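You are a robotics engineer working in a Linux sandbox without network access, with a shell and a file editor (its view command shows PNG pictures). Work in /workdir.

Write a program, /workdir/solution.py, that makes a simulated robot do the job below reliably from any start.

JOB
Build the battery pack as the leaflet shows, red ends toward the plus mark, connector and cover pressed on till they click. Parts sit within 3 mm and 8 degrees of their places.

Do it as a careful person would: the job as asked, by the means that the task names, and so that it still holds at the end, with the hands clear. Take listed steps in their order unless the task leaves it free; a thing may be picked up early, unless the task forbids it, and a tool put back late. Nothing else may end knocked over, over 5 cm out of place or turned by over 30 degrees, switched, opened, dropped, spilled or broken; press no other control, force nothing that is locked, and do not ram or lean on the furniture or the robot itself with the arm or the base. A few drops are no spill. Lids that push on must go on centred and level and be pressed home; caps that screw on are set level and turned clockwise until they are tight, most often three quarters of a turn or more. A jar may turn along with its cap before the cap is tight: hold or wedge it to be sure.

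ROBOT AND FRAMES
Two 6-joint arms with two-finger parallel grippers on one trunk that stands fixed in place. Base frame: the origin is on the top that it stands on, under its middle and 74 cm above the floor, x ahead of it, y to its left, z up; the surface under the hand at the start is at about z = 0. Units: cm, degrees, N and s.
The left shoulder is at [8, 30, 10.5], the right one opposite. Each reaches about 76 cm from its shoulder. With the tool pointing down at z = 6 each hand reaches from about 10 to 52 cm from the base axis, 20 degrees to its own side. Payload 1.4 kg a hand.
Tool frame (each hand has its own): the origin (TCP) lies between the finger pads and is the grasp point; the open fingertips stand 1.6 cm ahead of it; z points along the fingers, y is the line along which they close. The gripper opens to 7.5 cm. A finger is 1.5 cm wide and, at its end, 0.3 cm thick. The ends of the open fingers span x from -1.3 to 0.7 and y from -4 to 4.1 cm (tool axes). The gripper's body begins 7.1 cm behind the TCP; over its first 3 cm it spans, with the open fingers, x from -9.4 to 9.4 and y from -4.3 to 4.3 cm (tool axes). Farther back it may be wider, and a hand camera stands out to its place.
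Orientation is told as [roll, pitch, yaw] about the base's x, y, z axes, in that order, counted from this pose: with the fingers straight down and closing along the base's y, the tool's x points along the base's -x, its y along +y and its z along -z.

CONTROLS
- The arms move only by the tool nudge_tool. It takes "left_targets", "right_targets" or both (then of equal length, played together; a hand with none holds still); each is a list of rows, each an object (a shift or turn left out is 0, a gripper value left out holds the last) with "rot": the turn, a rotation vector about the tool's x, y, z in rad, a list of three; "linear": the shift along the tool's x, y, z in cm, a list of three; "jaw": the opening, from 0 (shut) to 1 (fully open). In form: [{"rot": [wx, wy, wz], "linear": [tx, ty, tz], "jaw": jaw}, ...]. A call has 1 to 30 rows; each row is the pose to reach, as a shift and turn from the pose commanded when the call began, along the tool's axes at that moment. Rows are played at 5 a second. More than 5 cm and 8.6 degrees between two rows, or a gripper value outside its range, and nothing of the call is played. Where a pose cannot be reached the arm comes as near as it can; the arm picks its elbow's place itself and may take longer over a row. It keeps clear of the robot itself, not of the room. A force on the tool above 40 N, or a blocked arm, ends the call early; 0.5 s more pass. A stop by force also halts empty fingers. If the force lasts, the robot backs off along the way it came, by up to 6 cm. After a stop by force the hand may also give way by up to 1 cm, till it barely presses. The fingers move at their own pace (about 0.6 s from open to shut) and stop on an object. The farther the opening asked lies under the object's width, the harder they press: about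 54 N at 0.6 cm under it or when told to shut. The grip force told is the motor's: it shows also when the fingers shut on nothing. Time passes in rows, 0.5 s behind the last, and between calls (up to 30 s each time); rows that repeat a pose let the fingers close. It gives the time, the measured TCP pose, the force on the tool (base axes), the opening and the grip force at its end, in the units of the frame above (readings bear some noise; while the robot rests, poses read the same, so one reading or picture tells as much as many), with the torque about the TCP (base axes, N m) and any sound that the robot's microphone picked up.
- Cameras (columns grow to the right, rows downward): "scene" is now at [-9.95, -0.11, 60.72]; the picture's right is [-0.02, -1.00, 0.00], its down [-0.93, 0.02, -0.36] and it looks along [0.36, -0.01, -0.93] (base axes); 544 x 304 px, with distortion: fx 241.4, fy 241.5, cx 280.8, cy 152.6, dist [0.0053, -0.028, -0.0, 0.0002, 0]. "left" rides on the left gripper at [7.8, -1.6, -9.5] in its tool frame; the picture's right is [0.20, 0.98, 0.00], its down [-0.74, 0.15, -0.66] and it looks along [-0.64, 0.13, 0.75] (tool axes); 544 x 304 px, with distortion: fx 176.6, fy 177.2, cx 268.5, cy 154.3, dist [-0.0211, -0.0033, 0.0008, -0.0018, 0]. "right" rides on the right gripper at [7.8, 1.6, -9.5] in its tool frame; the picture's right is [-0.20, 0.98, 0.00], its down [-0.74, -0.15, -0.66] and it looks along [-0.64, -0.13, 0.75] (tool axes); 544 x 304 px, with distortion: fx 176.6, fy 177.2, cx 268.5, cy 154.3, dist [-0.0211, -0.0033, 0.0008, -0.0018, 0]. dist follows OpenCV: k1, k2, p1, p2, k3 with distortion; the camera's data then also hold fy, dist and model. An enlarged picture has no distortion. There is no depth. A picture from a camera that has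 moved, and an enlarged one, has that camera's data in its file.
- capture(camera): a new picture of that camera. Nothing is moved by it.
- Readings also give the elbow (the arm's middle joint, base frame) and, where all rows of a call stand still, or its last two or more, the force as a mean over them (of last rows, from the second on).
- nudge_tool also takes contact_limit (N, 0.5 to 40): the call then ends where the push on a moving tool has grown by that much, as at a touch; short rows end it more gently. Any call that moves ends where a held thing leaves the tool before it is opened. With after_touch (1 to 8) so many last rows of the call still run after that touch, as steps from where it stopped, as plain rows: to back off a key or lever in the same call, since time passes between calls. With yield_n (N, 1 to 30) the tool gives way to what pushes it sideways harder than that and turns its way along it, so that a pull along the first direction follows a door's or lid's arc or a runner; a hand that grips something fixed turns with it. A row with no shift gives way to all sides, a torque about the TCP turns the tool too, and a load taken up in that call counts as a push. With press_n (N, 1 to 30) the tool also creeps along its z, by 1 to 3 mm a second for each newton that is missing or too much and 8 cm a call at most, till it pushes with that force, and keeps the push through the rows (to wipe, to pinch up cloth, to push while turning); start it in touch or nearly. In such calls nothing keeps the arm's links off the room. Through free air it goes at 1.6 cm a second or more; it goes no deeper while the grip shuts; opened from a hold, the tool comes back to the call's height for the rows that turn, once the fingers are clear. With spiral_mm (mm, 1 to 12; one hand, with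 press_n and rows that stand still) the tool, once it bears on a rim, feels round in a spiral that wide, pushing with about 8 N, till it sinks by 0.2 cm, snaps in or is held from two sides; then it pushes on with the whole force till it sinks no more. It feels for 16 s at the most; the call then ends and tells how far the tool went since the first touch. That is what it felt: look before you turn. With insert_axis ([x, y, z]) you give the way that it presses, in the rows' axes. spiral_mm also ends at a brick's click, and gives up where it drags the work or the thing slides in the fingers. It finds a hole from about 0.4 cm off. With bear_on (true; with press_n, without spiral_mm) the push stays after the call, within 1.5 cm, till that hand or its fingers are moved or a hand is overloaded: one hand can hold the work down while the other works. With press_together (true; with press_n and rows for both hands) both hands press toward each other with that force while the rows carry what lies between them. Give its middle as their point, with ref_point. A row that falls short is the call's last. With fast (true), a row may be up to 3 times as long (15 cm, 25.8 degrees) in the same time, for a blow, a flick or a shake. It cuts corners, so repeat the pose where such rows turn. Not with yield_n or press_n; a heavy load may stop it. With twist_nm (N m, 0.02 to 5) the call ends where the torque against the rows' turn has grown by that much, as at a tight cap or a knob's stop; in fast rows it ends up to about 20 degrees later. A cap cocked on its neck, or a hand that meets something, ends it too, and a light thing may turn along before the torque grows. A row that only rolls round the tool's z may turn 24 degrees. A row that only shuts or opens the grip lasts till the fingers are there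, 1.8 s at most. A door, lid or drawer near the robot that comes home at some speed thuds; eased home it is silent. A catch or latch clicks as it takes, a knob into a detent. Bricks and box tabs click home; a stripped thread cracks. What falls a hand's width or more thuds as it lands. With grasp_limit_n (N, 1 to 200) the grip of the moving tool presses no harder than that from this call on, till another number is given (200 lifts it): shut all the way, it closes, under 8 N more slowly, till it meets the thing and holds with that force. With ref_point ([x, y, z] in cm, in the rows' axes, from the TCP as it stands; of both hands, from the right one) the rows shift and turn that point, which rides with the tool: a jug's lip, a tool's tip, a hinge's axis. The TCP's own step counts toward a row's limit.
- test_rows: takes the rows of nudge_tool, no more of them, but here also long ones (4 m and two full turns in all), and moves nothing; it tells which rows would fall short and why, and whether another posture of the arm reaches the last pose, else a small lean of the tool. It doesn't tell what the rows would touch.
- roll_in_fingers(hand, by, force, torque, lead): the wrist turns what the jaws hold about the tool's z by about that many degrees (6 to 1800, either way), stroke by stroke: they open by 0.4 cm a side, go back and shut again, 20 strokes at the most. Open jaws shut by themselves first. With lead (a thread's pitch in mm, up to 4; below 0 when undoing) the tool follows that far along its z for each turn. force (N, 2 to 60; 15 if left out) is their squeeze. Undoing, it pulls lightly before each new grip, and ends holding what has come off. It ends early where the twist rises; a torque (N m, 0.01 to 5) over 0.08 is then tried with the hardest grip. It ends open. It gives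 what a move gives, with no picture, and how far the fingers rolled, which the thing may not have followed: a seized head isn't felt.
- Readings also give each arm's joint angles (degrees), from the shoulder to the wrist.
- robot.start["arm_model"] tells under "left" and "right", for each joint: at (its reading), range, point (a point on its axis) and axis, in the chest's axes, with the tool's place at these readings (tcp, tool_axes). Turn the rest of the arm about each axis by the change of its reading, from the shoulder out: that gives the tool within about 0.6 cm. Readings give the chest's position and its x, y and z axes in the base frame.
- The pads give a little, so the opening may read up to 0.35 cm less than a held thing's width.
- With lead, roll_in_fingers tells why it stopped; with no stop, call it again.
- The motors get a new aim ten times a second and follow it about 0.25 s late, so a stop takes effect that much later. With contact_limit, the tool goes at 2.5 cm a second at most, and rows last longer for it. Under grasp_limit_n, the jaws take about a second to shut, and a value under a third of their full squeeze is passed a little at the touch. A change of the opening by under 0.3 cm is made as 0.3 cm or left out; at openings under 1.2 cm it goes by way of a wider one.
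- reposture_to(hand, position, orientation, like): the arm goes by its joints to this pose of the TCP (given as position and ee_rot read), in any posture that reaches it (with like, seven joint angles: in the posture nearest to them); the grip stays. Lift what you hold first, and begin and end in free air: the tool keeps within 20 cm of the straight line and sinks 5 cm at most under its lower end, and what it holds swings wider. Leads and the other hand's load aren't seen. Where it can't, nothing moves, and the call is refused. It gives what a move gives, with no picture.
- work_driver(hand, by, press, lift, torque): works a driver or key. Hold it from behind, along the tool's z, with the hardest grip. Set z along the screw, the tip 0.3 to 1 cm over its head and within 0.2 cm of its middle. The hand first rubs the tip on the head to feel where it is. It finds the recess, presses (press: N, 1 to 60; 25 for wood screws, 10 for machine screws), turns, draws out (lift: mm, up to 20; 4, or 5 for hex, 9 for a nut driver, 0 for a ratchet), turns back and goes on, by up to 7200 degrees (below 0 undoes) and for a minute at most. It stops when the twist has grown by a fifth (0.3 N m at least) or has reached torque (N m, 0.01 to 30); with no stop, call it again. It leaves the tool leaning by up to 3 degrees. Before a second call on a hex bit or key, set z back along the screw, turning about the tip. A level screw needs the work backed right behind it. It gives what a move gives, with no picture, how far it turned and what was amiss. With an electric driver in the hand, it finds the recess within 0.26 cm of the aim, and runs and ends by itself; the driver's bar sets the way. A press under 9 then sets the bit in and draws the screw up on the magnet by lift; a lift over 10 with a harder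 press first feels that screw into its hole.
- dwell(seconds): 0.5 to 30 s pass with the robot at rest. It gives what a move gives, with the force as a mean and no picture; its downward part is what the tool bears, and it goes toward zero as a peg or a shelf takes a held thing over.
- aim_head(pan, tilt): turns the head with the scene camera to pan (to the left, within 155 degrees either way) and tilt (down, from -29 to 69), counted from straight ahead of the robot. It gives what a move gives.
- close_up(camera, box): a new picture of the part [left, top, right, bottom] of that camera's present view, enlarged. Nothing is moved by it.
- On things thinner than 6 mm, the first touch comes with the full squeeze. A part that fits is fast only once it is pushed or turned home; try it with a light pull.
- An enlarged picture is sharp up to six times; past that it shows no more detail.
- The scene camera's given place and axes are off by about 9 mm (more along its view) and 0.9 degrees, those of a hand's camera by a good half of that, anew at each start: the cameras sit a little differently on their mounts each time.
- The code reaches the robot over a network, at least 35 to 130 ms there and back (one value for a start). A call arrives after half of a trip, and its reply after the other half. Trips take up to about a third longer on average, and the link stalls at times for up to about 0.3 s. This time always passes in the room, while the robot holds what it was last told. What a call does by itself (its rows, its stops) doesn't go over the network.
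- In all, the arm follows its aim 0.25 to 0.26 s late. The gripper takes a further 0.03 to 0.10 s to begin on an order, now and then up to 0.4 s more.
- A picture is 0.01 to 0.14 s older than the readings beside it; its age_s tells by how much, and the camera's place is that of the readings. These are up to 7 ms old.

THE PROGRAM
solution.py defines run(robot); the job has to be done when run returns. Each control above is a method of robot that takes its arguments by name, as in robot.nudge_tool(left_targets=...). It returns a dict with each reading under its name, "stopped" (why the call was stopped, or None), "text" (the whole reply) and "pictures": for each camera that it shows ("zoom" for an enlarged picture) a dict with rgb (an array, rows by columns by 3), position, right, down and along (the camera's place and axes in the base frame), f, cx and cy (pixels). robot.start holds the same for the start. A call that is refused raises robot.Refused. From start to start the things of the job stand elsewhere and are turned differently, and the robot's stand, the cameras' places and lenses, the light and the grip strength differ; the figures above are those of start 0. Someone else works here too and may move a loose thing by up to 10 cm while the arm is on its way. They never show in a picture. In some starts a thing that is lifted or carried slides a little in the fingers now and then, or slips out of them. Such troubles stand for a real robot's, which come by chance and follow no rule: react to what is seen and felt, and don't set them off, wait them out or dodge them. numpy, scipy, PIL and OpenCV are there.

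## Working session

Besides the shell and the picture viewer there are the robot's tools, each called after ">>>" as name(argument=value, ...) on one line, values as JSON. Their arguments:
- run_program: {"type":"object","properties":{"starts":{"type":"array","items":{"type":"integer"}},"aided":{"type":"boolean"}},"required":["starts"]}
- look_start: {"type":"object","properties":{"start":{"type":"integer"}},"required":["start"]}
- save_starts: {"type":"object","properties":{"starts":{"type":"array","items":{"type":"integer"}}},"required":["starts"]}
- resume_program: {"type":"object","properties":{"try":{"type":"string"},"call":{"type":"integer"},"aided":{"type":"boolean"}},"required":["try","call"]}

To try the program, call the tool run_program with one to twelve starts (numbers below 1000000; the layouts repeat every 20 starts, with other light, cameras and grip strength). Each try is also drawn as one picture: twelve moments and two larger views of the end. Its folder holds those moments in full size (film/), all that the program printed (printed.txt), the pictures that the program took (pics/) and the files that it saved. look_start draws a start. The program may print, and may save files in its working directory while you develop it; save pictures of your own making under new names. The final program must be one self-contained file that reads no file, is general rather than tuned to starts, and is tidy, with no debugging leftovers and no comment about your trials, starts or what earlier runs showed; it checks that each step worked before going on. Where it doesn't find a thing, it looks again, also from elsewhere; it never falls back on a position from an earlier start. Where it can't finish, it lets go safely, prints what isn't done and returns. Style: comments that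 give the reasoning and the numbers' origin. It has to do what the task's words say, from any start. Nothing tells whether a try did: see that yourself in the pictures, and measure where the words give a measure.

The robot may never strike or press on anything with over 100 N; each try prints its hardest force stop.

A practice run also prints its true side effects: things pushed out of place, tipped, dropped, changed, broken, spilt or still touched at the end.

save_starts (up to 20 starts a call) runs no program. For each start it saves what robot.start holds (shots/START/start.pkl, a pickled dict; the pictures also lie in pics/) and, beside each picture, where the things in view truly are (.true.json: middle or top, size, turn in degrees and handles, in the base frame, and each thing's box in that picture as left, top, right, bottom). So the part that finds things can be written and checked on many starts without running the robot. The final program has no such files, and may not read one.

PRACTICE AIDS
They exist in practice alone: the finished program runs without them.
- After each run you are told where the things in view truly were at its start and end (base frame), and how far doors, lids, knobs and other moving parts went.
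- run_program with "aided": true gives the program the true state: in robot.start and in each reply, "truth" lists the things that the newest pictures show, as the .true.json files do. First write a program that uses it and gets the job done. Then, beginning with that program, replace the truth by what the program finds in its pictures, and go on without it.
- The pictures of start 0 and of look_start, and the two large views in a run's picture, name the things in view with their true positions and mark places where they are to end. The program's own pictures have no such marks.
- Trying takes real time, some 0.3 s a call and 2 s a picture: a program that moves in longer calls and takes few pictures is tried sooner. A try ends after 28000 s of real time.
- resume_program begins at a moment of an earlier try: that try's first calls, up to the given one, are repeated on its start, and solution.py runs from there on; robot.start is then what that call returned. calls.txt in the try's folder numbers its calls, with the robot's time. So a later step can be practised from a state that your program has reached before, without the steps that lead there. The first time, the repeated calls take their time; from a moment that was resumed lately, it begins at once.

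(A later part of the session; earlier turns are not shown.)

```bash
cd /workdir && cat dev/src/25_search.py dev/src/30_arm.py
```

```text
# ------------------------------------------------------------------- searching pictures

def ramp(value, nought, one):
    return np.clip((value - nought) / (one - nought), 0, 1)


class Search:
    """Finds things in a view by their colours, wherever they rest on the supports."""

    def __init__(self, view, supports):
        self.view, self.supports, self.maps = view, supports, {}
        self.open = (view.image.max(2) > 0).astype(np.float32)
        image = cv2.GaussianBlur(view.image, (0, 0), .7)
        self.tint = chroma(image)
        # The light falls off toward the picture's rim, so brightness is taken from the
        # bare table nearby; white stands out from it most in blue.
        small = cv2.resize(image, None, fx=1 / 8, fy=1 / 8, interpolation=cv2.INTER_AREA)
        bare = ((norm(chroma(small), axis=2) < .06) & (small[..., 2] > .7)).astype(np.float32)
        sums = [cv2.GaussianBlur(a, (0, 0), view.f / 100) + 1e-3 for a in (bare * small[..., 2], bare)]
        self.bright = image[..., 2] / cv2.resize(sums[0] / sums[1], tuple(view.size))

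    def hide(self, things):
        """Leaves out the parts of the picture that known things cover."""
        for shape, pose in things:
            for solid in shape.bulk:
                pixels = self.view.project(carry(pose, solid.corners))
                if np.abs(pixels).max() < 1e4:      # all of it is in front of the camera
                    cv2.fillConvexPoly(self.open, cv2.convexHull(np.round(pixels).astype(np.int32)), 0)

    def likeness(self, colour):
        """From 0 to 1 for each pixel. Thin things mix with their ground, so half the
        colour's strength is enough where the hue is right."""
        if colour not in self.maps:
            wanted = chroma(np.array(colour, np.float32))
            if norm(wanted) > .2:
                share = self.tint @ wanted / (wanted @ wanted)
                aside = self.tint @ (wanted[::-1] * (1, -1)) / (wanted @ wanted)
                alike = ramp(share, .25, .55) * np.exp(-(aside / np.maximum(share, .25) / .35) ** 2)
            else:
                shade = (.62, .48) if colour[1] < .5 else (1.08, 1.18)
                alike = ramp(norm(self.tint - wanted, axis=2), .3, .15) * ramp(self.bright, *shade)
            self.maps[colour] = alike.astype(np.float32)
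        return self.maps[colour]

    def match(self, colour, points):
        """How like the colour the points look, and whether they can be seen at all."""
        pixels = self.view.project(points).astype(np.float32)
        return [cv2.remap(image, pixels, None, cv2.INTER_LINEAR)
                for image in (self.likeness(colour), self.open)]

    def score(self, shape, key, poses, thinning=1):
        """For each pose: the area that has its expected colour, less what fails to and
        what spills over the outline; and the same as a share of the whole."""
        points, normals, colours, area = shape.skin
        normals = normals[::thinning] @ poses[:, :3, :3].transpose(0, 2, 1)
        points, colours = carry(poses, points[::thinning]), colours[::thinning]
        facing = np.einsum("nki,ni->nk", normals, unit(self.view.eye - poses[:, :3, 3]))
        right = whole = 1e-6
        for colour in set(map(tuple, colours)) - {STEEL, DARK, OCHRE}:      # mirrors and fine lines
            own = (colours == colour).all(1)
            weight = np.maximum(facing[:, own], 0) * area * thinning
            if colour == WHITE:         # it shows grey but on upward faces
                weight *= normals[:, own, 2] > .7
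            alike, seen = self.match(colour, points[:, own])
            right = right + (weight * seen * alike).sum(1)
            whole = whole + (weight * (.3 + .7 * seen)).sum(1)
        # Of two points over each other beside the thing, one lies outside its outline.
        upright = np.abs(poses[0, 2, :3]).argmax()
        steps = [s for s in itertools.product(np.linspace(-1, 1, 5), repeat=2) if 1 in np.abs(s)]
        reach = shape.size / 2 + .45 * (np.arange(3) != upright)
        rings = [(shape.low + shape.high) / 2 + np.insert(steps, upright, level, 1) * reach
                 for level in (-1, 1)]
        spill = np.minimum(*[np.multiply(*self.match(key, carry(poses, ring))) for ring in rings])
        share = right / whole - .7 * spill.mean(1)
        return whole * (share - .35), share

    def climb(self, shape, key, pose):
        """The best pose near a rough one, by random steps that take after the best ones."""
        random, free = np.random.default_rng(0), np.eye(6)[[0, 1, 5]]
        length = shape.size[0]
        scatter = np.diag([.2 + length / 8, .2 + min(shape.size[1:]) / 8, 60 / length]) ** 2
        axes = frame(axes=np.c_[pose[:3, 0], np.cross(Z, pose[:3, 0]), Z])
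        free[:, :3] = free[:, :3] @ axes[:3, :3].T
        for thinning in (3,) * 7 + (1,) * 3:
            steps = random.multivariate_normal(np.zeros(3), scatter, 48)
            best = steps[np.argsort(-self.score(shape, key, moved(pose, steps @ free), thinning)[0])[:8]]
            pose, scatter = moved(pose, best.mean(0) @ free), .3 * scatter + .7 * best.T @ best / len(best)
        return *np.ravel(self.score(shape, key, pose[None])), pose

    def find(self, shape, key, rests, region):
        """Poses and their shares, the best first. key is the colour that gives the thing
        away, rests are the ways it can lie, region tells which places are worth a look."""
        random, eye = np.random.default_rng(0), self.view.eye
        pixels = random.permutation(np.argwhere(self.likeness(key) * self.open > .5))[:40000]
        rays = self.view.rays(pixels[:, ::-1].astype(float))
        rays = rays[rays[:, 2] < -.15]
        ground = eye + rays * cast_all(self.supports, eye, rays)[0][:, None]
        worth = region(ground)
        rays, ground = rays[worth], ground[worth]
        if not len(rays):
            return []
        # Each square centimetre that shows the colour gets the same number of guesses.
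        _, square, count = np.unique(np.round(ground[:, :2]), axis=0, return_inverse=True,
                                     return_counts=True)
        chance = 1 / count[square.ravel()] / len(count)
        points, normals, colours, _ = shape.skin
        found = []
        for rest in rests:
            # A guess puts a point of the thing's top on a pixel's ray, at any turn.
            marks = points[(colours == key).all(1) & (normals @ rest[2, :3] > .5)]
            foot = carry(rest, shape.box)[:, 2].min()
            pick = random.choice(len(rays), int(np.clip(150 * len(count), 3000, 20000)), p=chance)
            marks = marks[random.integers(len(marks), size=len(pick))]
            height = ground[pick, 2] + carry(rest, marks)[:, 2] - foot
            poses = (frame(eye + rays[pick] * ((height - eye[2]) / rays[pick, 2])[:, None])
                     @ turn(random.uniform(0, 360, (len(pick), 1)) * Z) @ rest @ frame(-marks))
            # It rests on what lies under its middle, which the ray may have passed over.
            under = np.max([np.where(s.clearance(p, poses[:, :3, 3] * (1, 1, 0)) < .01, 2 * p[2, 3], 0)
                            for s, p in self.supports], 0)
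            poses = shifted(poses, rays[pick] * ((under - ground[pick, 2]) / rays[pick, 2])[:, None])
            merit = np.concatenate([self.score(shape, key, batch, 7)[1]
                                    for batch in np.array_split(poses, len(poses) // 3000 + 1)])
            enough = max(.15, merit.max() / 2)
            for _ in range(24):
                if merit.max() < enough:
                    break
                pose = poses[merit.argmax()]
                same = norm(poses[:, :3, 3] - pose[:3, 3], axis=1) < shape.size[0] / 3
                merit[same & (poses[:, :3, 0] @ pose[:3, 0] > .7)] = -1
                found.append(self.climb(shape, key, pose))
        best = []
        for _, share, pose in sorted(found, key=lambda f: -f[0]):
            if share > .3 and all(shape.clearance(other, carry(pose, points[::10])).mean() > .5
                                  for other, _ in best):
                best.append((pose, share))
        return sorted(best, key=lambda b: -b[1])

    def patches(self, colour, height, bridged):
        """Outlines of the large areas of a colour, as they would lie at a height."""
        mask = (self.likeness(colour) * self.open > .6).astype(np.uint8)
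        bridged = int(bridged * self.view.f / norm(self.view.eye))
        for operation, size in ((cv2.MORPH_OPEN, 5), (cv2.MORPH_CLOSE, bridged)):
            mask = cv2.morphologyEx(mask, operation, np.ones((size, size)))
        for contour in cv2.findContours(mask, cv2.RETR_EXTERNAL, cv2.CHAIN_APPROX_NONE)[0]:
            rays = self.view.rays(contour[:, 0].astype(float))
            yield (self.view.eye + rays * (height - self.view.eye[2]) / rays[:, 2:])[:, :2]

    def pads(self):
        """The pink mats that parts lie on, as boxes half a centimetre high."""
        for points in self.patches(PINK, .4, 3):
            middle, size, yaw = cv2.minAreaRect(points.astype(np.float32))
            if min(size) > 2 and max(size) > 8:
                yield Shape([centred((*size, .5), PINK)]), frame((*middle, .25)) @ turn(yaw * Z)

    def leaflets(self):
        """Keep-out wedges for the white boards that stand behind the work. They are 26 cm
        high and lean back by 30 degrees or more; their white begins 0.7 cm off the foot."""
        for points in self.patches(WHITE, 0, 1):
            foot = np.percentile(points[:, 0], 2) - .7
            if foot > JIG.high[0] and np.ptp(points[:, 0]) > 20:
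                sides = points[points[:, 0] < foot + 12, 1]
                yield Shape([Solid([(x, y, z) for y in (sides.min() - 3, sides.max() + 3)
                                    for x, z in ((foot, 0), (foot + 12, 26), (foot + 30, 26), (foot + 30, 0))],
                                   WHITE)]), HERE


# -------------------------------------------------------------------------------- arms

JOINTS = [0, 1, 3, 4, 5, 6]         # the third of the seven readings belongs to no joint
FULL_GAP = 7.5
# Joints 2 to 5 with the hand pointing down, 12 cm up and 24 or 15 cm from the arm's base.
DRAWN_IN = np.array([[2.6, 103, 74.3, 90], [-17.2, 120.3, 76.9, 90]])
PARKED = np.r_[-65, DRAWN_IN[0], 0]         # swung outward, clear of the head's view


def skew(vectors):
    return np.cross(np.eye(3), vectors[..., None, :])


class Linkage:
    """An arm's joints as the robot reads them. Works on whole stacks of poses."""

    def __init__(self, start, side):
        model, chest = start["arm_model"][side], start["chest position"]
        self.at, self.range, self.points, axes = (
            np.array(model[key])[JOINTS] for key in ("at", "range", "point", "axis"))
        self.points, self.axes = self.points + chest, unit(axes)
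        self.tool = frame(np.add(model["tcp"], chest),
                          Rotation.from_matrix(np.transpose(model["tool_axes"])).as_matrix())

    def forward(self, joints):
        """The tool's poses, and their shift and turn for a degree of each joint."""
        change = np.radians(joints - self.at)[..., None, None]
        cross = skew(self.axes)
        links = np.tile(np.eye(4), joints.shape + (1, 1))
        links[..., :3, :3] += np.sin(change) * cross + (1 - np.cos(change)) * (cross @ cross)
        links[..., :3, 3] = self.points - (links[..., :3, :3] @ self.points[..., None])[..., 0]
        for i in range(1, 6):
            links[:, i] = links[:, i - 1] @ links[:, i]
        poses = links[:, 5] @ self.tool
        axes = (links[..., :3, :3] @ self.axes[..., None])[..., 0]
        points = (links[..., :3, :3] @ self.points[..., None])[..., 0] + links[..., :3, 3]
        shifts = np.radians(np.cross(axes, poses[:, None, :3, 3] - points))
        return poses, np.concatenate([shifts, axes], 2).transpose(0, 2, 1)

    def inverse(self, goals):
        """Joint angles for the goals, and the degrees left to the nearest joint's end
        (below 0 where a goal is out of reach)."""
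        offset = goals[:, :2, 3] - self.points[0, :2]
        bearing = np.degrees(np.arctan2(offset[:, 1], offset[:, 0]))
        yaw = np.degrees(np.arctan2(-goals[:, 0, 1], goals[:, 1, 1]))
        joints = np.tile([0., 25, 85, 60, 90, 0], (len(goals), 1))
        sense = np.sign(self.axes[0, 2])        # the left arm is the right one's mirror image
        joints[:, 0], joints[:, 5] = sense * bearing, sense * ((bearing - yaw + 180) % 360 - 180)
        weight = np.array([1, 1, 1, .3, .3, .3])        # a degree counts as 3 mm
        for _ in range(25):
            poses, jacobian = self.forward(joints)
            miss, jacobian = between(poses, goals) * weight, jacobian * weight[:, None]
            back = jacobian.transpose(0, 2, 1)
            step = np.linalg.solve(back @ jacobian + 1e-4 * np.eye(6), back @ miss[..., None])
            step = step[..., 0] / np.maximum(1, np.abs(step).max(1) / 15)
            joints = np.clip(joints + step, *self.range.T)
            if np.abs(step).max() < 1e-3:
                break
        room = np.minimum(joints - self.range[:, 0], self.range[:, 1] - joints).min(1)
        return joints, np.where(norm(miss, axis=1) < .02, room, -1)


class Arm:
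    """One arm: where its hand truly is, and how to bring it somewhere."""

    # What the readings may be off by: the base's place, each joint's zero, the hand's seat
    # on the wrist, and the sag of the three lifting joints for 30 cm of reach.
    DOUBT = np.r_[1.5, 1.5, .2, 1.5, 1, 1.5, 3, 2.5, 2.5, .4, .4, .3, .7, .7, 1, .5, .5, .5]
    PLAY = np.array([.07, .07, .07, .15, .15, .15])         # left over by the gears' play

    def __init__(self, rig, side):
        self.rig, self.side = rig, side
        self.linkage = Linkage(rig.readings, side)
        self.commanded = self.read
        self.mount = inv(self.read) @ camera_pose(rig.readings["pictures"][side])
        self.calibrated = False
        self.stiffness, self.evidence = np.diag(1 / self.DOUBT ** 2), np.zeros(len(self.DOUBT))
        self.last_joints, self.last_rest = self.joints, np.zeros(6)
        self.load = self.grip = None        # the held part, and its pose in the tool frame
        self.reply = None

    # -- readings

    def reading(self, name):
        return self.rig.readings[f"{self.side}_{name}"]

    @property
    def read(self):
        axes = Rotation.from_euler("xyz", self.reading("ee_rot"), degrees=True).as_matrix()
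        return frame(self.reading("position"), axes @ np.diag([-1, 1, -1]))

    @property
    def joints(self):
        return np.array(self.reading("joint angles"))[JOINTS]

    @property
    def gap(self):
        return self.reading("finger_gap")

    # -- from readings to the truth and back

    def error_terms(self, joints):
        poses, jacobian = self.linkage.forward(joints)
        seat = np.zeros_like(jacobian)
        seat[:, :3, :3] = seat[:, 3:, 3:] = poses[:, :3, :3]
        reach = norm(poses[:, :2, 3] - self.linkage.points[0, :2], axis=1)[:, None, None]
        base = np.broadcast_to(np.eye(6, 3), (len(joints), 6, 3))
        return np.concatenate([base, jacobian, seat, jacobian[..., 1:4] * (reach / 30 - 1)], 2)

    def error(self, joints):
        """Shift and turn from the read to the true hand. What the fitted terms left
        unexplained at the last look still holds nearby."""
        near = np.exp(-.5 * np.sum(((joints - self.last_joints) / 15) ** 2, 1))
        fitted = np.linalg.solve(self.stiffness, self.evidence)
        return self.error_terms(joints) @ fitted + near[:, None] * self.last_rest

    def learn(self, true_hand):
        """Takes in where a look at the jig has shown the hand to be."""
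        joints = self.joints[None]
        terms, seen = self.error_terms(joints)[0], between(self.read, inv(self.rig.base) @ true_hand)
        # A second look from the same posture tells nothing new about the terms.
        if not self.evidence.any() or norm(joints - self.last_joints) > 6:
            self.stiffness += terms.T @ (terms / self.PLAY[:, None] ** 2)
            self.evidence += terms.T @ (seen / self.PLAY ** 2)
        self.last_joints = joints[0]
        self.last_rest = seen - terms @ np.linalg.solve(self.stiffness, self.evidence)

    @property
    def hand(self):
        return self.rig.base @ moved(self.read, self.error(self.joints[None])[0])

    @property
    def fingers(self):
        return fingers_shape(round(max(self.gap, 0), 2)), self.hand

    @property
    def limbs(self):
        """The arm's rough bulk, for what it hides from the head's camera."""
        wrist = carry(self.read, np.array([[-4.4, 0, -24], [-2, 0, -2]]))
        ends = [self.linkage.points[1], np.array(self.reading("elbow")), *wrist]
        return Shape([rod(a, b, 7) for a, b in zip(ends, ends[1:])]), self.rig.base

    def look(self, points=None, zoom=1.):
        return self.rig.look(self.side, self.hand @ self.mount, points, zoom)

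    def hands_at(self, joints):
        return self.rig.base @ moved(self.linkage.forward(joints)[0], self.error(joints))

    def solve(self, hands):
        """Readings, joint angles and room to the joints' ends with the hand at these poses."""
        readings = goals = inv(self.rig.base) @ hands
        joints, room = self.linkage.inverse(goals)
        for _ in range(2):
            readings = moved(goals, -self.error(joints))
            joints, room = self.linkage.inverse(readings)
        return readings, joints, room

    # -- moving

    def rows(self, poses, longest=(4.5, 8)):
        """Poses on straight lines from the commanded pose through the given ones."""
        rows = [self.commanded]
        for pose in poses:
            start, step = rows[-1], between(rows[-1], pose)
            count = int(np.ceil(max(norm(step[:3]) / longest[0], norm(step[3:]) / longest[1], 1)))
            rows += [moved(start, step * (i + 1) / count) for i in range(count)]
        return rows[1:]

    def targets(self, rows, gap=None):
        jaw = {} if gap is None else {"jaw": float(np.clip(gap / FULL_GAP, 0, 1))}
        steps = between(np.eye(4), inv(self.commanded) @ np.array(rows))
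        return {f"{self.side}_targets": [
            {"linear": step[:3].tolist(), "rot": np.radians(step[3:]).tolist(), **jaw}
            for step in steps]}

    def play(self, poses, gap=None, longest=(4.5, 8), **options):
        """Commands read poses; true if nothing stopped the arm short of the last one."""
        rows = self.rows(poses, longest)
        while rows:
            batch, rows = rows[:30], rows[30:]
            self.reply = self.rig.call("nudge_tool", **self.targets(batch, gap), **options)
            short = re.search(r"as far as the arm can:([^(]*)", self.reply["text"])
            if self.reply["stopped"] or short and str(len(batch)) in re.findall(r"\d+", short[1]):
                self.relax()
                return False
            self.commanded = batch[-1]
        return True

    def relax(self):
        """Commands the pose that is read. That takes the force off whatever the hand bears
        on; and after a press or a stop it is the only way to know the command again."""
        self.commanded = self.read
        try:
            self.rig.call("reposture_to", hand=self.side, position=self.reading("position"),
                          orientation=self.reading("ee_rot"), like=self.reading("joint angles"))
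        except self.rig.robot.Refused:
            pass

    def set_gap(self, gap, **options):
        self.play([self.commanded] * 2, gap, **options)

    def shift(self, by, gap=None, **options):
        """A straight move from the commanded pose."""
        return self.play([shifted(self.commanded, np.asarray(by) @ self.rig.base[:3, :3])],
                         gap, **options)

    def trim(self, hand, tolerance=.05):
        """Brings the hand exactly to a pose nearby; true unless something stopped it.

        A joint sticks up to 0.5 degrees short of its aim and then jumps, so the aim is
        moved on by most of what is missing till the readings agree.
        """
        goal = self.solve(hand[None])[0][0]
        lead = between(goal, self.commanded)
        for attempt in range(7):
            miss = between(self.read, goal)
            if norm(miss[:2]) < tolerance and abs(miss[2]) < .18 and norm(miss[3:]) < .45:
                break
            lead = np.clip(lead + .7 * miss, -.6, .6) if attempt or norm(miss[:3]) < .6 else 0 * miss
            if not self.play([moved(goal, lead)] * 2, longest=(.8, 4)):
                return False
        note("      trim", attempt, miss)
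        return True

    def feel_in(self, force, width):
        """Presses straight down, feeling round in a spiral of that width if it bears on a rim."""
        down = -self.hand[2, :3]
        self.reply = self.rig.call("nudge_tool", **self.targets([self.commanded] * 2), press_n=force,
                                   spiral_mm=10 * width, insert_axis=down.tolist())
        self.relax()


class Rig:
    """The robot: its calls, its newest readings and its cameras."""

    def __init__(self, robot):
        self.robot, self.readings = robot, dict(robot.start)
        self.cameras = robot.start["pictures"]
        self.tints = {name: table_colour(picture) for name, picture in self.cameras.items()}
        self.base, self.latched = HERE, False
        self.arms = [Arm(self, side) for side in ("left", "right")]

    def call(self, name, **arguments):
        reply = getattr(self.robot, name)(**arguments)
        self.readings.update(reply)
        # A catch snaps as it takes and pops as it lets go.
        for sound in re.findall("snap|click|pop", "".join(re.findall("heard:.*", reply["text"]))):
            self.latched = sound != "pop"
        return reply

    def look(self, camera, pose=None, points=None, zoom=1.):
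        """A view from the camera at this pose, enlarged round the points (or all over)."""
        wide = self.cameras[camera]
        size = np.array(wide["rgb"].shape[1::-1], float)
        low, high, extent = np.zeros(2), size, size / zoom
        boxes = [[*low, *high]] if points is None and zoom > 1 else []
        if points is not None:
            local = carry(inv(pose), points)
            flat = np.clip(local[:, :2] / np.maximum(local[:, 2:], .1), -1.8, 1.8)
            flat *= 1 + wide["dist"][0] * np.sum(flat ** 2, 1, keepdims=True)
            pixels = np.clip(wide["f"] * flat + (wide["cx"], wide["cy"]), 0, size)
            low, high = pixels.min(0), pixels.max(0)
        # As few tiles as cover it, overlapping by a twentieth.
        count = np.ceil(np.maximum((high - low) / extent - .05, .01) / .95 - 1e-6).astype(int)
        places = [(a + b) / 2 + (np.arange(n) - (n - 1) / 2) * .95 * e - e / 2
                  for a, b, n, e in zip(low, high, count, extent)]
        for corner in itertools.product(*places):
            corner = np.clip(corner, 0, size - extent)
            boxes.append([*corner, *(corner + extent)])
        tiles = [self.call("close_up", camera=camera, box=list(map(float, box)))["pictures"]["zoom"]
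                 for box in boxes]
        picture = stitched(tiles)
        pixels = picture["rgb"][::5, ::5].reshape(-1, 3) / self.tints[camera]
        bare = pixels[(norm(chroma(pixels), axis=1) < .06) & (pixels[:, 1] > .7), 1]
        level = np.percentile(bare, 65) if len(bare) > len(pixels) / 20 else 1.2
        return View(picture, self.tints[camera] * level,
                    self.base @ camera_pose(tiles[0]) if pose is None else pose)
```

```bash
cd /workdir && cat dev/src/40_job.py
```

```text
# ------------------------------------------------------------------------------- parts

SAFE = 4.6          # what travels stays this high; the pack reaches to 3.3
ON_EDGE, LYING = HERE, turn(90 * X)
HALF_TURN = turn(180 * Z)


class Trouble(Exception):
    """A step didn't come out as it should."""


class Kind:
    """A sort of part: how to know it, hold it and set it in.

    depth: how far the fingertips reach down its sides. slides: places for them along it,
    toward the camera, the best first. entry: the height that its foot has to clear.
    """

    def __init__(self, name, shape, key, depth, slides, entry, keyed=False):
        self.name, self.shape, self.key, self.entry = name, shape, key, entry
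        self.rests = [ON_EDGE] if keyed else [ON_EDGE, LYING]
        self.turns = [HERE] if keyed else [HERE, HALF_TURN]
        self.width = shape.size[1]
        self.opening = min(self.width + 1.3, FULL_GAP - .3)
        grasps, costs = [], []
        for end, (rank, slide), lean in itertools.product(
                (HERE, HALF_TURN), enumerate(slides), (0, 8, -8, 16, -16, 25, -25, 34, -34)):
            # Leaning about the closing line gains reach; the tip's lower corner keeps its depth.
            height = shape.high[2] - depth + np.ptp(TIP_X) / 2 * abs(np.sin(np.radians(lean)))
            grasps.append(end @ frame((slide, 0, height), np.diag([1, -1, -1]))
                          @ turn(lean * Y) @ frame((-np.mean(TIP_X), 0, -TIP)))
            costs.append(.5 * rank + (lean / 14) ** 2)
        self.grasps, self.costs = np.array(grasps), np.array(costs)

    def raised(self, poses, height=SAFE):
        """The poses with the part's foot at a height."""
        foot = carry(poses, self.shape.box)[..., 2].min(-1)
        return shifted(poses, np.maximum(height - foot, 0)[..., None] * Z)


class Part:
    def __init__(self, kind, pose):
        self.kind, self.pose = kind, pose


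BOARD = Kind("board", board_shape(), GREEN, .72, (0, 2.4, -2.4, 4.5, -4.5), RIM)
PLATES = {name: Kind(f"{name} plate", plate_shape(colour), colour, .72, (0, .6, -.6), RIM)
          for name, colour in (("blue", BLUE), ("white", WHITE), ("red", RED))}
CELL = Kind("cell", cell_shape(), TEAL, 1.22, (0, .8, -.8), FLOOR + 1.8, keyed=True)
CONNECTOR = Kind("connector", connector_shape(), YELLOW, .7, (0, .5, -.5), SOCKET_RIM)
COVER = Kind("cover", cover_shape(), RED, .85, (0, 2, 4, -2, 6), FLOOR + 1.8, keyed=True)

# The leaflet's steps, each with its parts and their seats. The plus mark is at -y.
TO_PLUS = turn(-90 * Z)
STEPS = [
    [Part(BOARD, frame((BOARD_X, 0, FLOOR + .9)) @ TO_PLUS)],
    [Part(PLATES[name], frame((-.365, PLATE_PITCH * place, FLOOR + .9)))
     for name, place in (("blue", 1.5), ("white", .5), ("white", -.5), ("red", -1.5))],
    [Part(CELL, frame((RIB_X + CHANNEL_PITCH * x, PLATE_PITCH * y, FLOOR + .9)) @ TO_PLUS)
     for x in (.5, -.5) for y in (1, 0, -1)],
    [Part(CONNECTOR, frame((0, SOCKET_Y, FLOOR + .8)))],
    [Part(COVER, frame((0, 0, RIM + .6)) @ TO_PLUS)],
]


def things(parts):
    return [(part.kind.shape, part.pose) for part in parts]


def around(shape, pose, margin):
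    return carry(pose, shape.box + margin * np.sign(shape.box))


# --------------------------------------------------------------------------------- job

class Job:
    def __init__(self, robot):
        self.rig = Rig(robot)
        self.open = [seat for step in STEPS for seat in step]
        self.loose, self.built = [], []
        self.pads, self.leaflets = [], []
        self.busy = None

    def others(self, *but):
        """Everything on the table that is known."""
        return [(JIG, HERE), *self.pads, *things(p for p in self.loose + self.built if p not in but)]

    @property
    def tall(self):
        return [*self.leaflets, (ROBOT, self.rig.base)]

    # -- looking

    def survey(self):
        """Finds the jig and the loose parts with the head's camera."""
        rig = self.rig
        rig.call("aim_head", pan=0, tilt=60)
        view = rig.look("scene", zoom=2.85)
        search, told = Search(view, [TABLE_TOP]), inv(rig.base) @ view.pose
        search.hide([arm.limbs for arm in rig.arms])
        found = search.find(JIG, JIG_BLUE, [HERE], lambda p: norm(p - rig.base[:3, 3], axis=1) < 75)
        if not found or found[0][1] < .65:
            raise Trouble("the jig isn't to be seen")
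        fit = Fit(JIG, found[0][0], [view], [], (.7, .7, 1, .03, .03, 1.5), reaches=(14, 6, 2.5))
        view.pose = inv(fit.pose) @ view.pose
        if not self.pads:
            # The camera's own place is the less sure one: the jig stands on the table.
            jig = told @ inv(view.pose)
            sight = jig[:3, 3] - told[:3, 3]
            rig.base = inv(shifted(jig, -sight * jig[2, 3] / sight[2]))
            self.pads, self.leaflets = list(search.pads()), list(search.leaflets())
        search.supports = [TABLE_TOP, *self.pads]
        search.hide([(JIG, HERE), *self.tall])
        self.loose = []
        # Large parts first: their red and white is then not taken for a plate's.
        for kind in (COVER, CELL, BOARD, CONNECTOR, *PLATES.values()):
            count = sum(seat.kind is kind for seat in self.open)
            found = search.find(kind.shape, kind.key, kind.rests[:1], self.near_work) if count else []
            parts = [Part(kind, pose) for pose, share in found[:count] if share > .3]
            search.hide([(Shape([centred(kind.shape.size + .4, WHITE)]), p.pose) for p in parts])
            self.loose += parts

    def near_work(self, points):
        return (norm(points, axis=1) < 46) & (carry(inv(self.rig.base), points)[:, 0] > -8)

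    def calibrate(self, arm):
        """Finds where the hand's camera sits, from the fingers in its picture."""
        for gap, spread, reaches in ((7., (.4, .4, .3, .5, .5, .5), (40, 16, 6, 3)),
                                     (1.5, (.1, .1, .05, .1, .1, .1), (8, 3))):
            arm.set_gap(gap)
            shape, hand = arm.fingers
            view = arm.look(carry(hand, np.array(list(itertools.product(
                (-3, 1.5), (-gap / 2 - 2, gap / 2 + 2), (-3, 2.5))))), 2.3)
            fit = Fit(shape, hand, [view], self.others(), spread, frame(hand[:3, 3]), reaches)
            if fit.quality < .3:
                raise Trouble("the fingers aren't to be made out")
            arm.mount = inv(fit.pose) @ view.pose

    def sight_jig(self, arm, view):
        """Learns from a view of the jig where the hand truly is."""
        for spread, reaches in (((.3, .3, .3, 1, 1, 1), (16, 6, 3)), ((.05,) * 3 + (.3,) * 3, (2.5,))):
            hand = view.pose @ inv(arm.mount)
            held = [(arm.load.kind.shape, hand @ arm.grip)] if arm.load else []
            fit = Fit(JIG, HERE, [view], [(arm.fingers[0], hand), *held, *self.others()[1:]],
                      spread, frame(hand[:3, 3]), reaches)
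            view.pose = inv(fit.pose) @ view.pose
        if fit.quality < .45:
            raise Trouble("the jig isn't to be made out")
        arm.learn(view.pose @ inv(arm.mount))

    def meet_jig(self, arm):
        """An arm's first looks at the jig, from three postures, teach it its errors."""
        stands = np.array([frame((x, y, 10)) @ turn(yaw * Z) @ turn((180 + lean) * Y)
                           for x, y, yaw, lean in itertools.product(
                               (-12, -4, 0), (-9, 0, 9), range(-90, 91, 30), (0, -15, -30))])
        _, joints, room = arm.solve(stands)
        cameras = stands @ arm.mount
        cost = np.array([angle(c[:3, 2], -c[:3, 3]) for c in cameras]) / 10 + 100 * (room < 6)
        # The black fingers are measured at the first stand, clear of the black case and cover.
        eyes, tips = cameras[:, None, :3, 3], carry(stands, np.array([(0, 0, TIP), (-3, 0, -2)]))
        ground = eyes + (tips - eyes) * eyes[..., 2:] / (eyes - tips)[..., 2:]
        dark = [(JIG, HERE), *things(p for p in self.loose if p.kind is COVER)]
        shaded = np.min([shape.clearance(pose, ground).min(1) for shape, pose in dark], 0) < 4
        for first in (True, False, False):
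            best = np.argmin(cost + 20 * first * shaded)
            self.travel(arm, stands[best])
            if first:
                self.calibrate(arm)
                view = arm.look()
                found = Search(view, [TABLE_TOP]).find(JIG, JIG_BLUE, [HERE], lambda p: norm(p, axis=1) < 20)
                if not found:
                    raise Trouble("the hand's camera doesn't see the jig")
                view = arm.rig.look(arm.side, inv(found[0][0]) @ view.pose, around(JIG, HERE, 1), 1.8)
                view.pose = inv(Fit(JIG, HERE, [view], [], (.4, .4, .6, 3, 3, 2),
                                    reaches=(24, 10, 4)).pose) @ view.pose
            else:
                view = arm.look(around(JIG, HERE, 0), 1.8)
            self.sight_jig(arm, view)
            cost += 6 * np.exp(-(norm(joints - joints[best], axis=1) / 50) ** 2)
        arm.calibrated = True

    def sight_part(self, arm, part, view):
        """Finds a loose part's pose anew in a view of the hand's camera."""
        kind, before = part.kind, part.pose
        search = Search(view, [TABLE_TOP, *self.pads])
        search.hide([arm.fingers])
        found = search.find(kind.shape, kind.key, kind.rests[:1],
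                            lambda p: kind.shape.clearance(before, p) < 2)
        if not found:
            raise Trouble(f"the {kind.name} isn't where it was")
        guess = max((found[0][0] @ t for t in kind.turns), key=lambda p: p[:3, 0] @ before[:3, 0])
        fit = Fit(kind.shape, guess, [view], [arm.fingers, *self.others(part)],
                  (.3, .3, .3, .03, 1.5, 2) if kind is COVER else (.2, .2, .003, .03, .2, 3), guess, (12, 5, 2.5))
        if fit.quality < .25:
            raise Trouble(f"the {kind.name} isn't to be made out")
        part.pose = fit.pose

    def sight_load(self, arm, view, spread):
        """Finds how the held part sits, within a spread about the fingertips."""
        kind, pose = arm.load.kind, arm.hand @ arm.grip
        pivot = frame(carry(arm.hand, (TIP - .3) * Z), pose[:3, :3])
        fit = Fit(kind.shape, pose, [view], [arm.fingers, *self.others()], spread, pivot, (10, 4, 2.5))
        if fit.quality < .1:
            raise Trouble(f"the {kind.name} isn't to be made out in the fingers")
        return inv(arm.hand) @ fit.pose

    def look_at_load(self, arm):
        """One picture of the held part's near half and of what lies round it."""
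        half = min(arm.load.kind.shape.size[0] / 2, 5.5)
        return arm.look(carry(arm.hand, np.array([(half + 1, 0, 2), (-1, 0, 2)])), 2.)

    # -- planning

    def efforts(self, arm, kind, poses, obstacles):
        """What each grasp costs at each pose; without end where it can't be had."""
        hands = (poses[:, None] @ kind.grasps).reshape(-1, 4, 4)
        above = (kind.raised(poses)[:, None] @ kind.grasps).reshape(-1, 4, 4)
        room = arm.solve(np.vstack([hands, above]))[2].reshape(2, -1).min(0)
        cost = np.where(room > (3 if arm.calibrated else 5), np.maximum(10 - room, 0) / 4, np.inf)
        able = np.isfinite(cost)
        fingers, body = (carry(hands[able], points) for points in hand_points(kind.opening))
        for points, keep, group in ((fingers, .4, obstacles + self.tall),
                                    (body, 1.5, obstacles + self.tall + [TABLE_TOP])):
            clear = np.min([shape.clearance(pose, points, 1.5).min(1) for shape, pose in group], 0)
            cost[able] += np.where(clear > keep - 1, 12 * np.maximum(keep - clear, 0), np.inf)
        return cost.reshape(len(poses), -1)

    def plan(self, seats):
        """The part, its seat, the arm and the grasp to go on with. Parts of a kind are
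        shared out among their seats so that as many as can go straight in."""
        kind = seats[0].kind
        seats = [seat for seat in seats if seat.kind is kind]
        parts = [part for part in self.loose if part.kind is kind]
        if not parts:
            raise Trouble(f"no {kind.name} is to be seen")
        goals = np.array([seat.pose @ t for seat in seats for t in kind.turns])
        cost = []           # by arm, part, seat and its turn, grasp
        for arm in self.rig.arms:
            taking = np.vstack([self.efforts(arm, kind, p.pose[None], self.others(p)) for p in parts])
            setting = self.efforts(arm, kind, goals, [])
            cost.append(taking[:, None] + setting + kind.costs + .3 * (arm is not self.busy))
        cost = np.reshape(cost, (2, len(parts), len(seats), len(kind.turns), -1))
        least = np.minimum(cost.min((0, 3, 4)), 40)
        p, s = min(zip(*linear_sum_assignment(least)), key=lambda pair: least[pair])
        if least[p, s] == 40:
            raise Trouble(f"no grasp brings the {kind.name} to its seat")
        a, t, g = np.unravel_index(cost[:, p, s].argmin(), cost[:, p, s].shape)
        return self.rig.arms[a], parts[p], kind.grasps[g], seats[s], seats[s].pose @ kind.turns[t]

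    # -- moving

    def swing(self, arm, end, gap=None):
        """Takes the arm to joint angles: straight, or drawn in to pass what stands tall."""
        start = arm.joints
        points = np.vstack(hand_points(arm.gap))
        if arm.load:
            points = np.vstack([points, carry(arm.grip, arm.load.kind.shape.box)])
        routes = []
        for share, via in ((0, 0), (.5, 0), (1, 0), (1, 1)):
            stops = np.array([start, start, end, end])
            stops[1:3, 1:5] += share * (DRAWN_IN[via] - stops[1:3, 1:5])
            joints = np.vstack([np.linspace(a, b, int(norm(b - a) / 5) + 2)[1:]
                                for a, b in zip(stops, stops[1:]) if norm(b - a) > 0] + [end])
            swept = carry(arm.hands_at(joints), points)
            lowest = swept[..., 2].min(1)
            lift = np.maximum(min(SAFE, lowest[-1]) - lowest, 0)
            clear = min(shape.clearance(pose, swept + lift[:, None, None] * Z).min()
                        for shape, pose in self.tall)
            routes.append((min(clear, 2.5) - .1 * share, shifted(arm.linkage.forward(joints)[0], lift[:, None] * Z)))
        poses = max(routes, key=lambda route: route[0])[1]
        if not arm.play(list(poses), gap):
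            raise Trouble("the arm was stopped on its way")

    def travel(self, arm, hand, gap=None):
        if self.busy not in (None, arm):
            self.park()
        self.busy = arm
        _, (end,), (room,) = arm.solve(hand[None])
        if room < 0:
            raise Trouble("a pose is out of reach")
        self.swing(arm, end, gap)

    def park(self):
        for arm in self.rig.arms:
            if norm(arm.joints - PARKED) > 10:
                self.swing(arm, PARKED)
        self.busy = None

    def rise(self, arm):
        """Lifts the hand and its load to the height for travelling."""
        points = hand_points(arm.gap)[0]
        if arm.load:
            points = carry(arm.grip, arm.load.kind.shape.box)
        arm.shift(max(SAFE + .2 - carry(arm.hand, points)[:, 2].min(), 0) * Z, longest=(1.2, 8))

    def step_aside(self, arm, kind, hand):
        """Thin parts are looked at from 4 cm beside the hand's pose, where their faces show."""
        aside = frame(np.sign(arm.mount[1, 3]) * 4 * (kind is not COVER) * Y)
        stands = hand @ np.array([aside, inv(aside), HERE])
        self.travel(arm, stands[np.argmax(arm.solve(stands)[2] > 1)], kind.opening)

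    def sound(self, arm, height):
        """Sets the fingertips lightly on the ground; tells how far over that height it is."""
        def over():
            return carry(arm.hand, hand_points(arm.gap)[0])[:, 2].min() - height

        arm.shift(-(over() + .7) * Z, longest=(.4, 8))
        note("   sound", round(over(), 2), arm.reading("wrist_force"))
        arm.relax()
        note("   sound", round(over(), 2))
        if over() > .9:
            raise Trouble("the fingers have met something on their way down")
        return over()

    def pick(self, arm, part, grasp):
        kind = part.kind
        self.step_aside(arm, kind, kind.raised(part.pose) @ grasp)
        view = arm.look(around(kind.shape, part.pose, 1), 2 if kind.shape.size[0] > 10 else 2.6)
        self.sight_part(arm, part, view)
        over = kind.shape.high[2] - carry(grasp, TIP * Z)[2] + .5
        self.travel(arm, kind.raised(part.pose) @ grasp)
        arm.trim(shifted(part.pose @ grasp, over * Z), .1)
        if kind is not COVER:
            sight = part.pose[:3, 3] - view.eye
            part.pose = shifted(part.pose, sight / sight[2] * self.sound(arm, carry(part.pose, kind.shape.box)[:, 2].min()))
        arm.trim(part.pose @ grasp, .07)
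        arm.set_gap(0)
        if not -.4 < arm.gap - kind.width < .25 or arm.gap < .05:
            arm.set_gap(kind.opening)
            raise Trouble(f"the fingers didn't close on the {kind.name}")
        # The pads square the part up and centre it.
        grip = inv(arm.hand) @ part.pose
        square = Rotation.align_vectors([Y * np.sign(grip[1, 1])], [grip[:3, 1]])[0].as_matrix()
        arm.load, arm.grip = part, frame(grip[:3, 3] * (1, 0, 1), square @ grip[:3, :3])
        self.loose.remove(part)
        arm.grip = self.sight_load(arm, self.look_at_load(arm), (.15, .04, .003, .03, .03, .3))
        self.rise(arm)

    def line_up(self, arm, pose):
        """Brings the held part just over its seat, till the camera finds it within 0.5 mm."""
        kind = arm.load.kind
        goal = kind.raised(pose, kind.entry + .45)
        self.travel(arm, kind.raised(pose) @ inv(arm.grip))
        for attempt in range(6):
            view = self.look_at_load(arm)
            self.sight_jig(arm, view)
            self.sight_load(arm, view, (.3, .002, .3, .02, 3, .02))
            arm.grip = self.sight_load(arm, view, (.2, .002, .003, .02, .02, .02))
            miss = carry(arm.hand @ arm.grip, kind.shape.box) - carry(goal, kind.shape.box)
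            foot = np.abs(miss[kind.shape.box[:, 2] < 0]).max(0)
            note("   miss", foot)
            if attempt and foot[:2].max() < .06 + .01 * attempt and foot[2] < .3:
                return
            if not arm.trim(goal @ inv(arm.grip)):
                raise Trouble(f"the {kind.name} can't be brought over its seat")

    def place(self, arm, seat, pose):
        part, kind = arm.load, arm.load.kind
        self.rig.latched = False
        self.line_up(arm, pose)
        def left():
            note("left", between(pose, arm.hand @ arm.grip), arm.reading("wrist_force"))
            return (arm.hand @ arm.grip)[2, 3] - pose[2, 3]
        arm.shift(-(left() + (0 if kind is CELL else .6)) * Z, longest=(.25, 8))
        arm.relax()
        if left() > (.8 if kind is CELL else .4):
            arm.feel_in(8, .4)
            left()
        arm.set_gap(kind.width + (.35 if kind is CELL else .6))
        hand = arm.hand
        arm.load, part.pose = None, pose
        self.built.append(part)
        self.open.remove(seat)
        self.rise(arm)
        self.step_aside(arm, kind, shifted(hand, 3 * Z))
        view = arm.look(around(kind.shape, pose, 0), 2.)
        self.sight_jig(arm, view)
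        fit = Fit(kind.shape, pose, [view], [arm.fingers, *self.others(part)], (.05, .003, .3, .03, 2, .03), pose, (16, 6, 3))
        note("seated", kind.name, between(pose, fit.pose).round(2))
        if kind in (CONNECTOR, COVER):
            self.press_home(arm, part, hand)

    def press_home(self, arm, part, hand):
        """Presses on the part's middle with the shut fingertips till its catch is heard.
        Through a grip, the bending wrist would prise it up again."""
        top = carry(part.pose, part.kind.shape.high * Z)
        hand = shifted(hand, top - carry(hand, np.array([np.mean(TIP_X), 0, TIP])))
        self.travel(arm, shifted(hand, 2.5 * Z), 0)
        arm.trim(shifted(hand, .8 * Z), .1)
        for _ in range(12):
            # Catches take at 24 N at the most; the robot stops itself at 40 N.
            if self.rig.latched or arm.reading("wrist_force")[2] > 32:
                break
            arm.shift(-.7 * Z, longest=(.25, 8))
            note("   press", between(hand, arm.hand), arm.reading("wrist_force"))
        arm.relax()
        self.rise(arm)
        if not self.rig.latched:
            raise Trouble(f"the {part.kind.name} hasn't clicked")

    def recover(self):
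        for arm in self.rig.arms:
            if arm.load and arm.gap > arm.load.kind.width - .3:
                raise RuntimeError("holding")
            arm.load = None
            self.rise(arm)
        self.park()
        self.survey()

    def build(self):
        if not self.loose:
            self.park()
            self.survey()
        troubles = 0
        for step in STEPS:
            while seats := [seat for seat in step if seat in self.open]:
                try:
                    arm, part, grasp, seat, pose = self.plan(seats)
                    if not arm.calibrated:
                        self.meet_jig(arm)
                        continue
                    self.pick(arm, part, grasp)
                    self.place(arm, seat, pose)
                except Trouble as trouble:
                    note("TROUBLE", trouble)
                    troubles += 1
                    if str(trouble).startswith("no "):
                        self.open.remove(seats[0])
                        continue
                    if troubles > 5:
                        raise
                    self.recover()
        self.park()


def run(robot):
    Job(robot).build()
```

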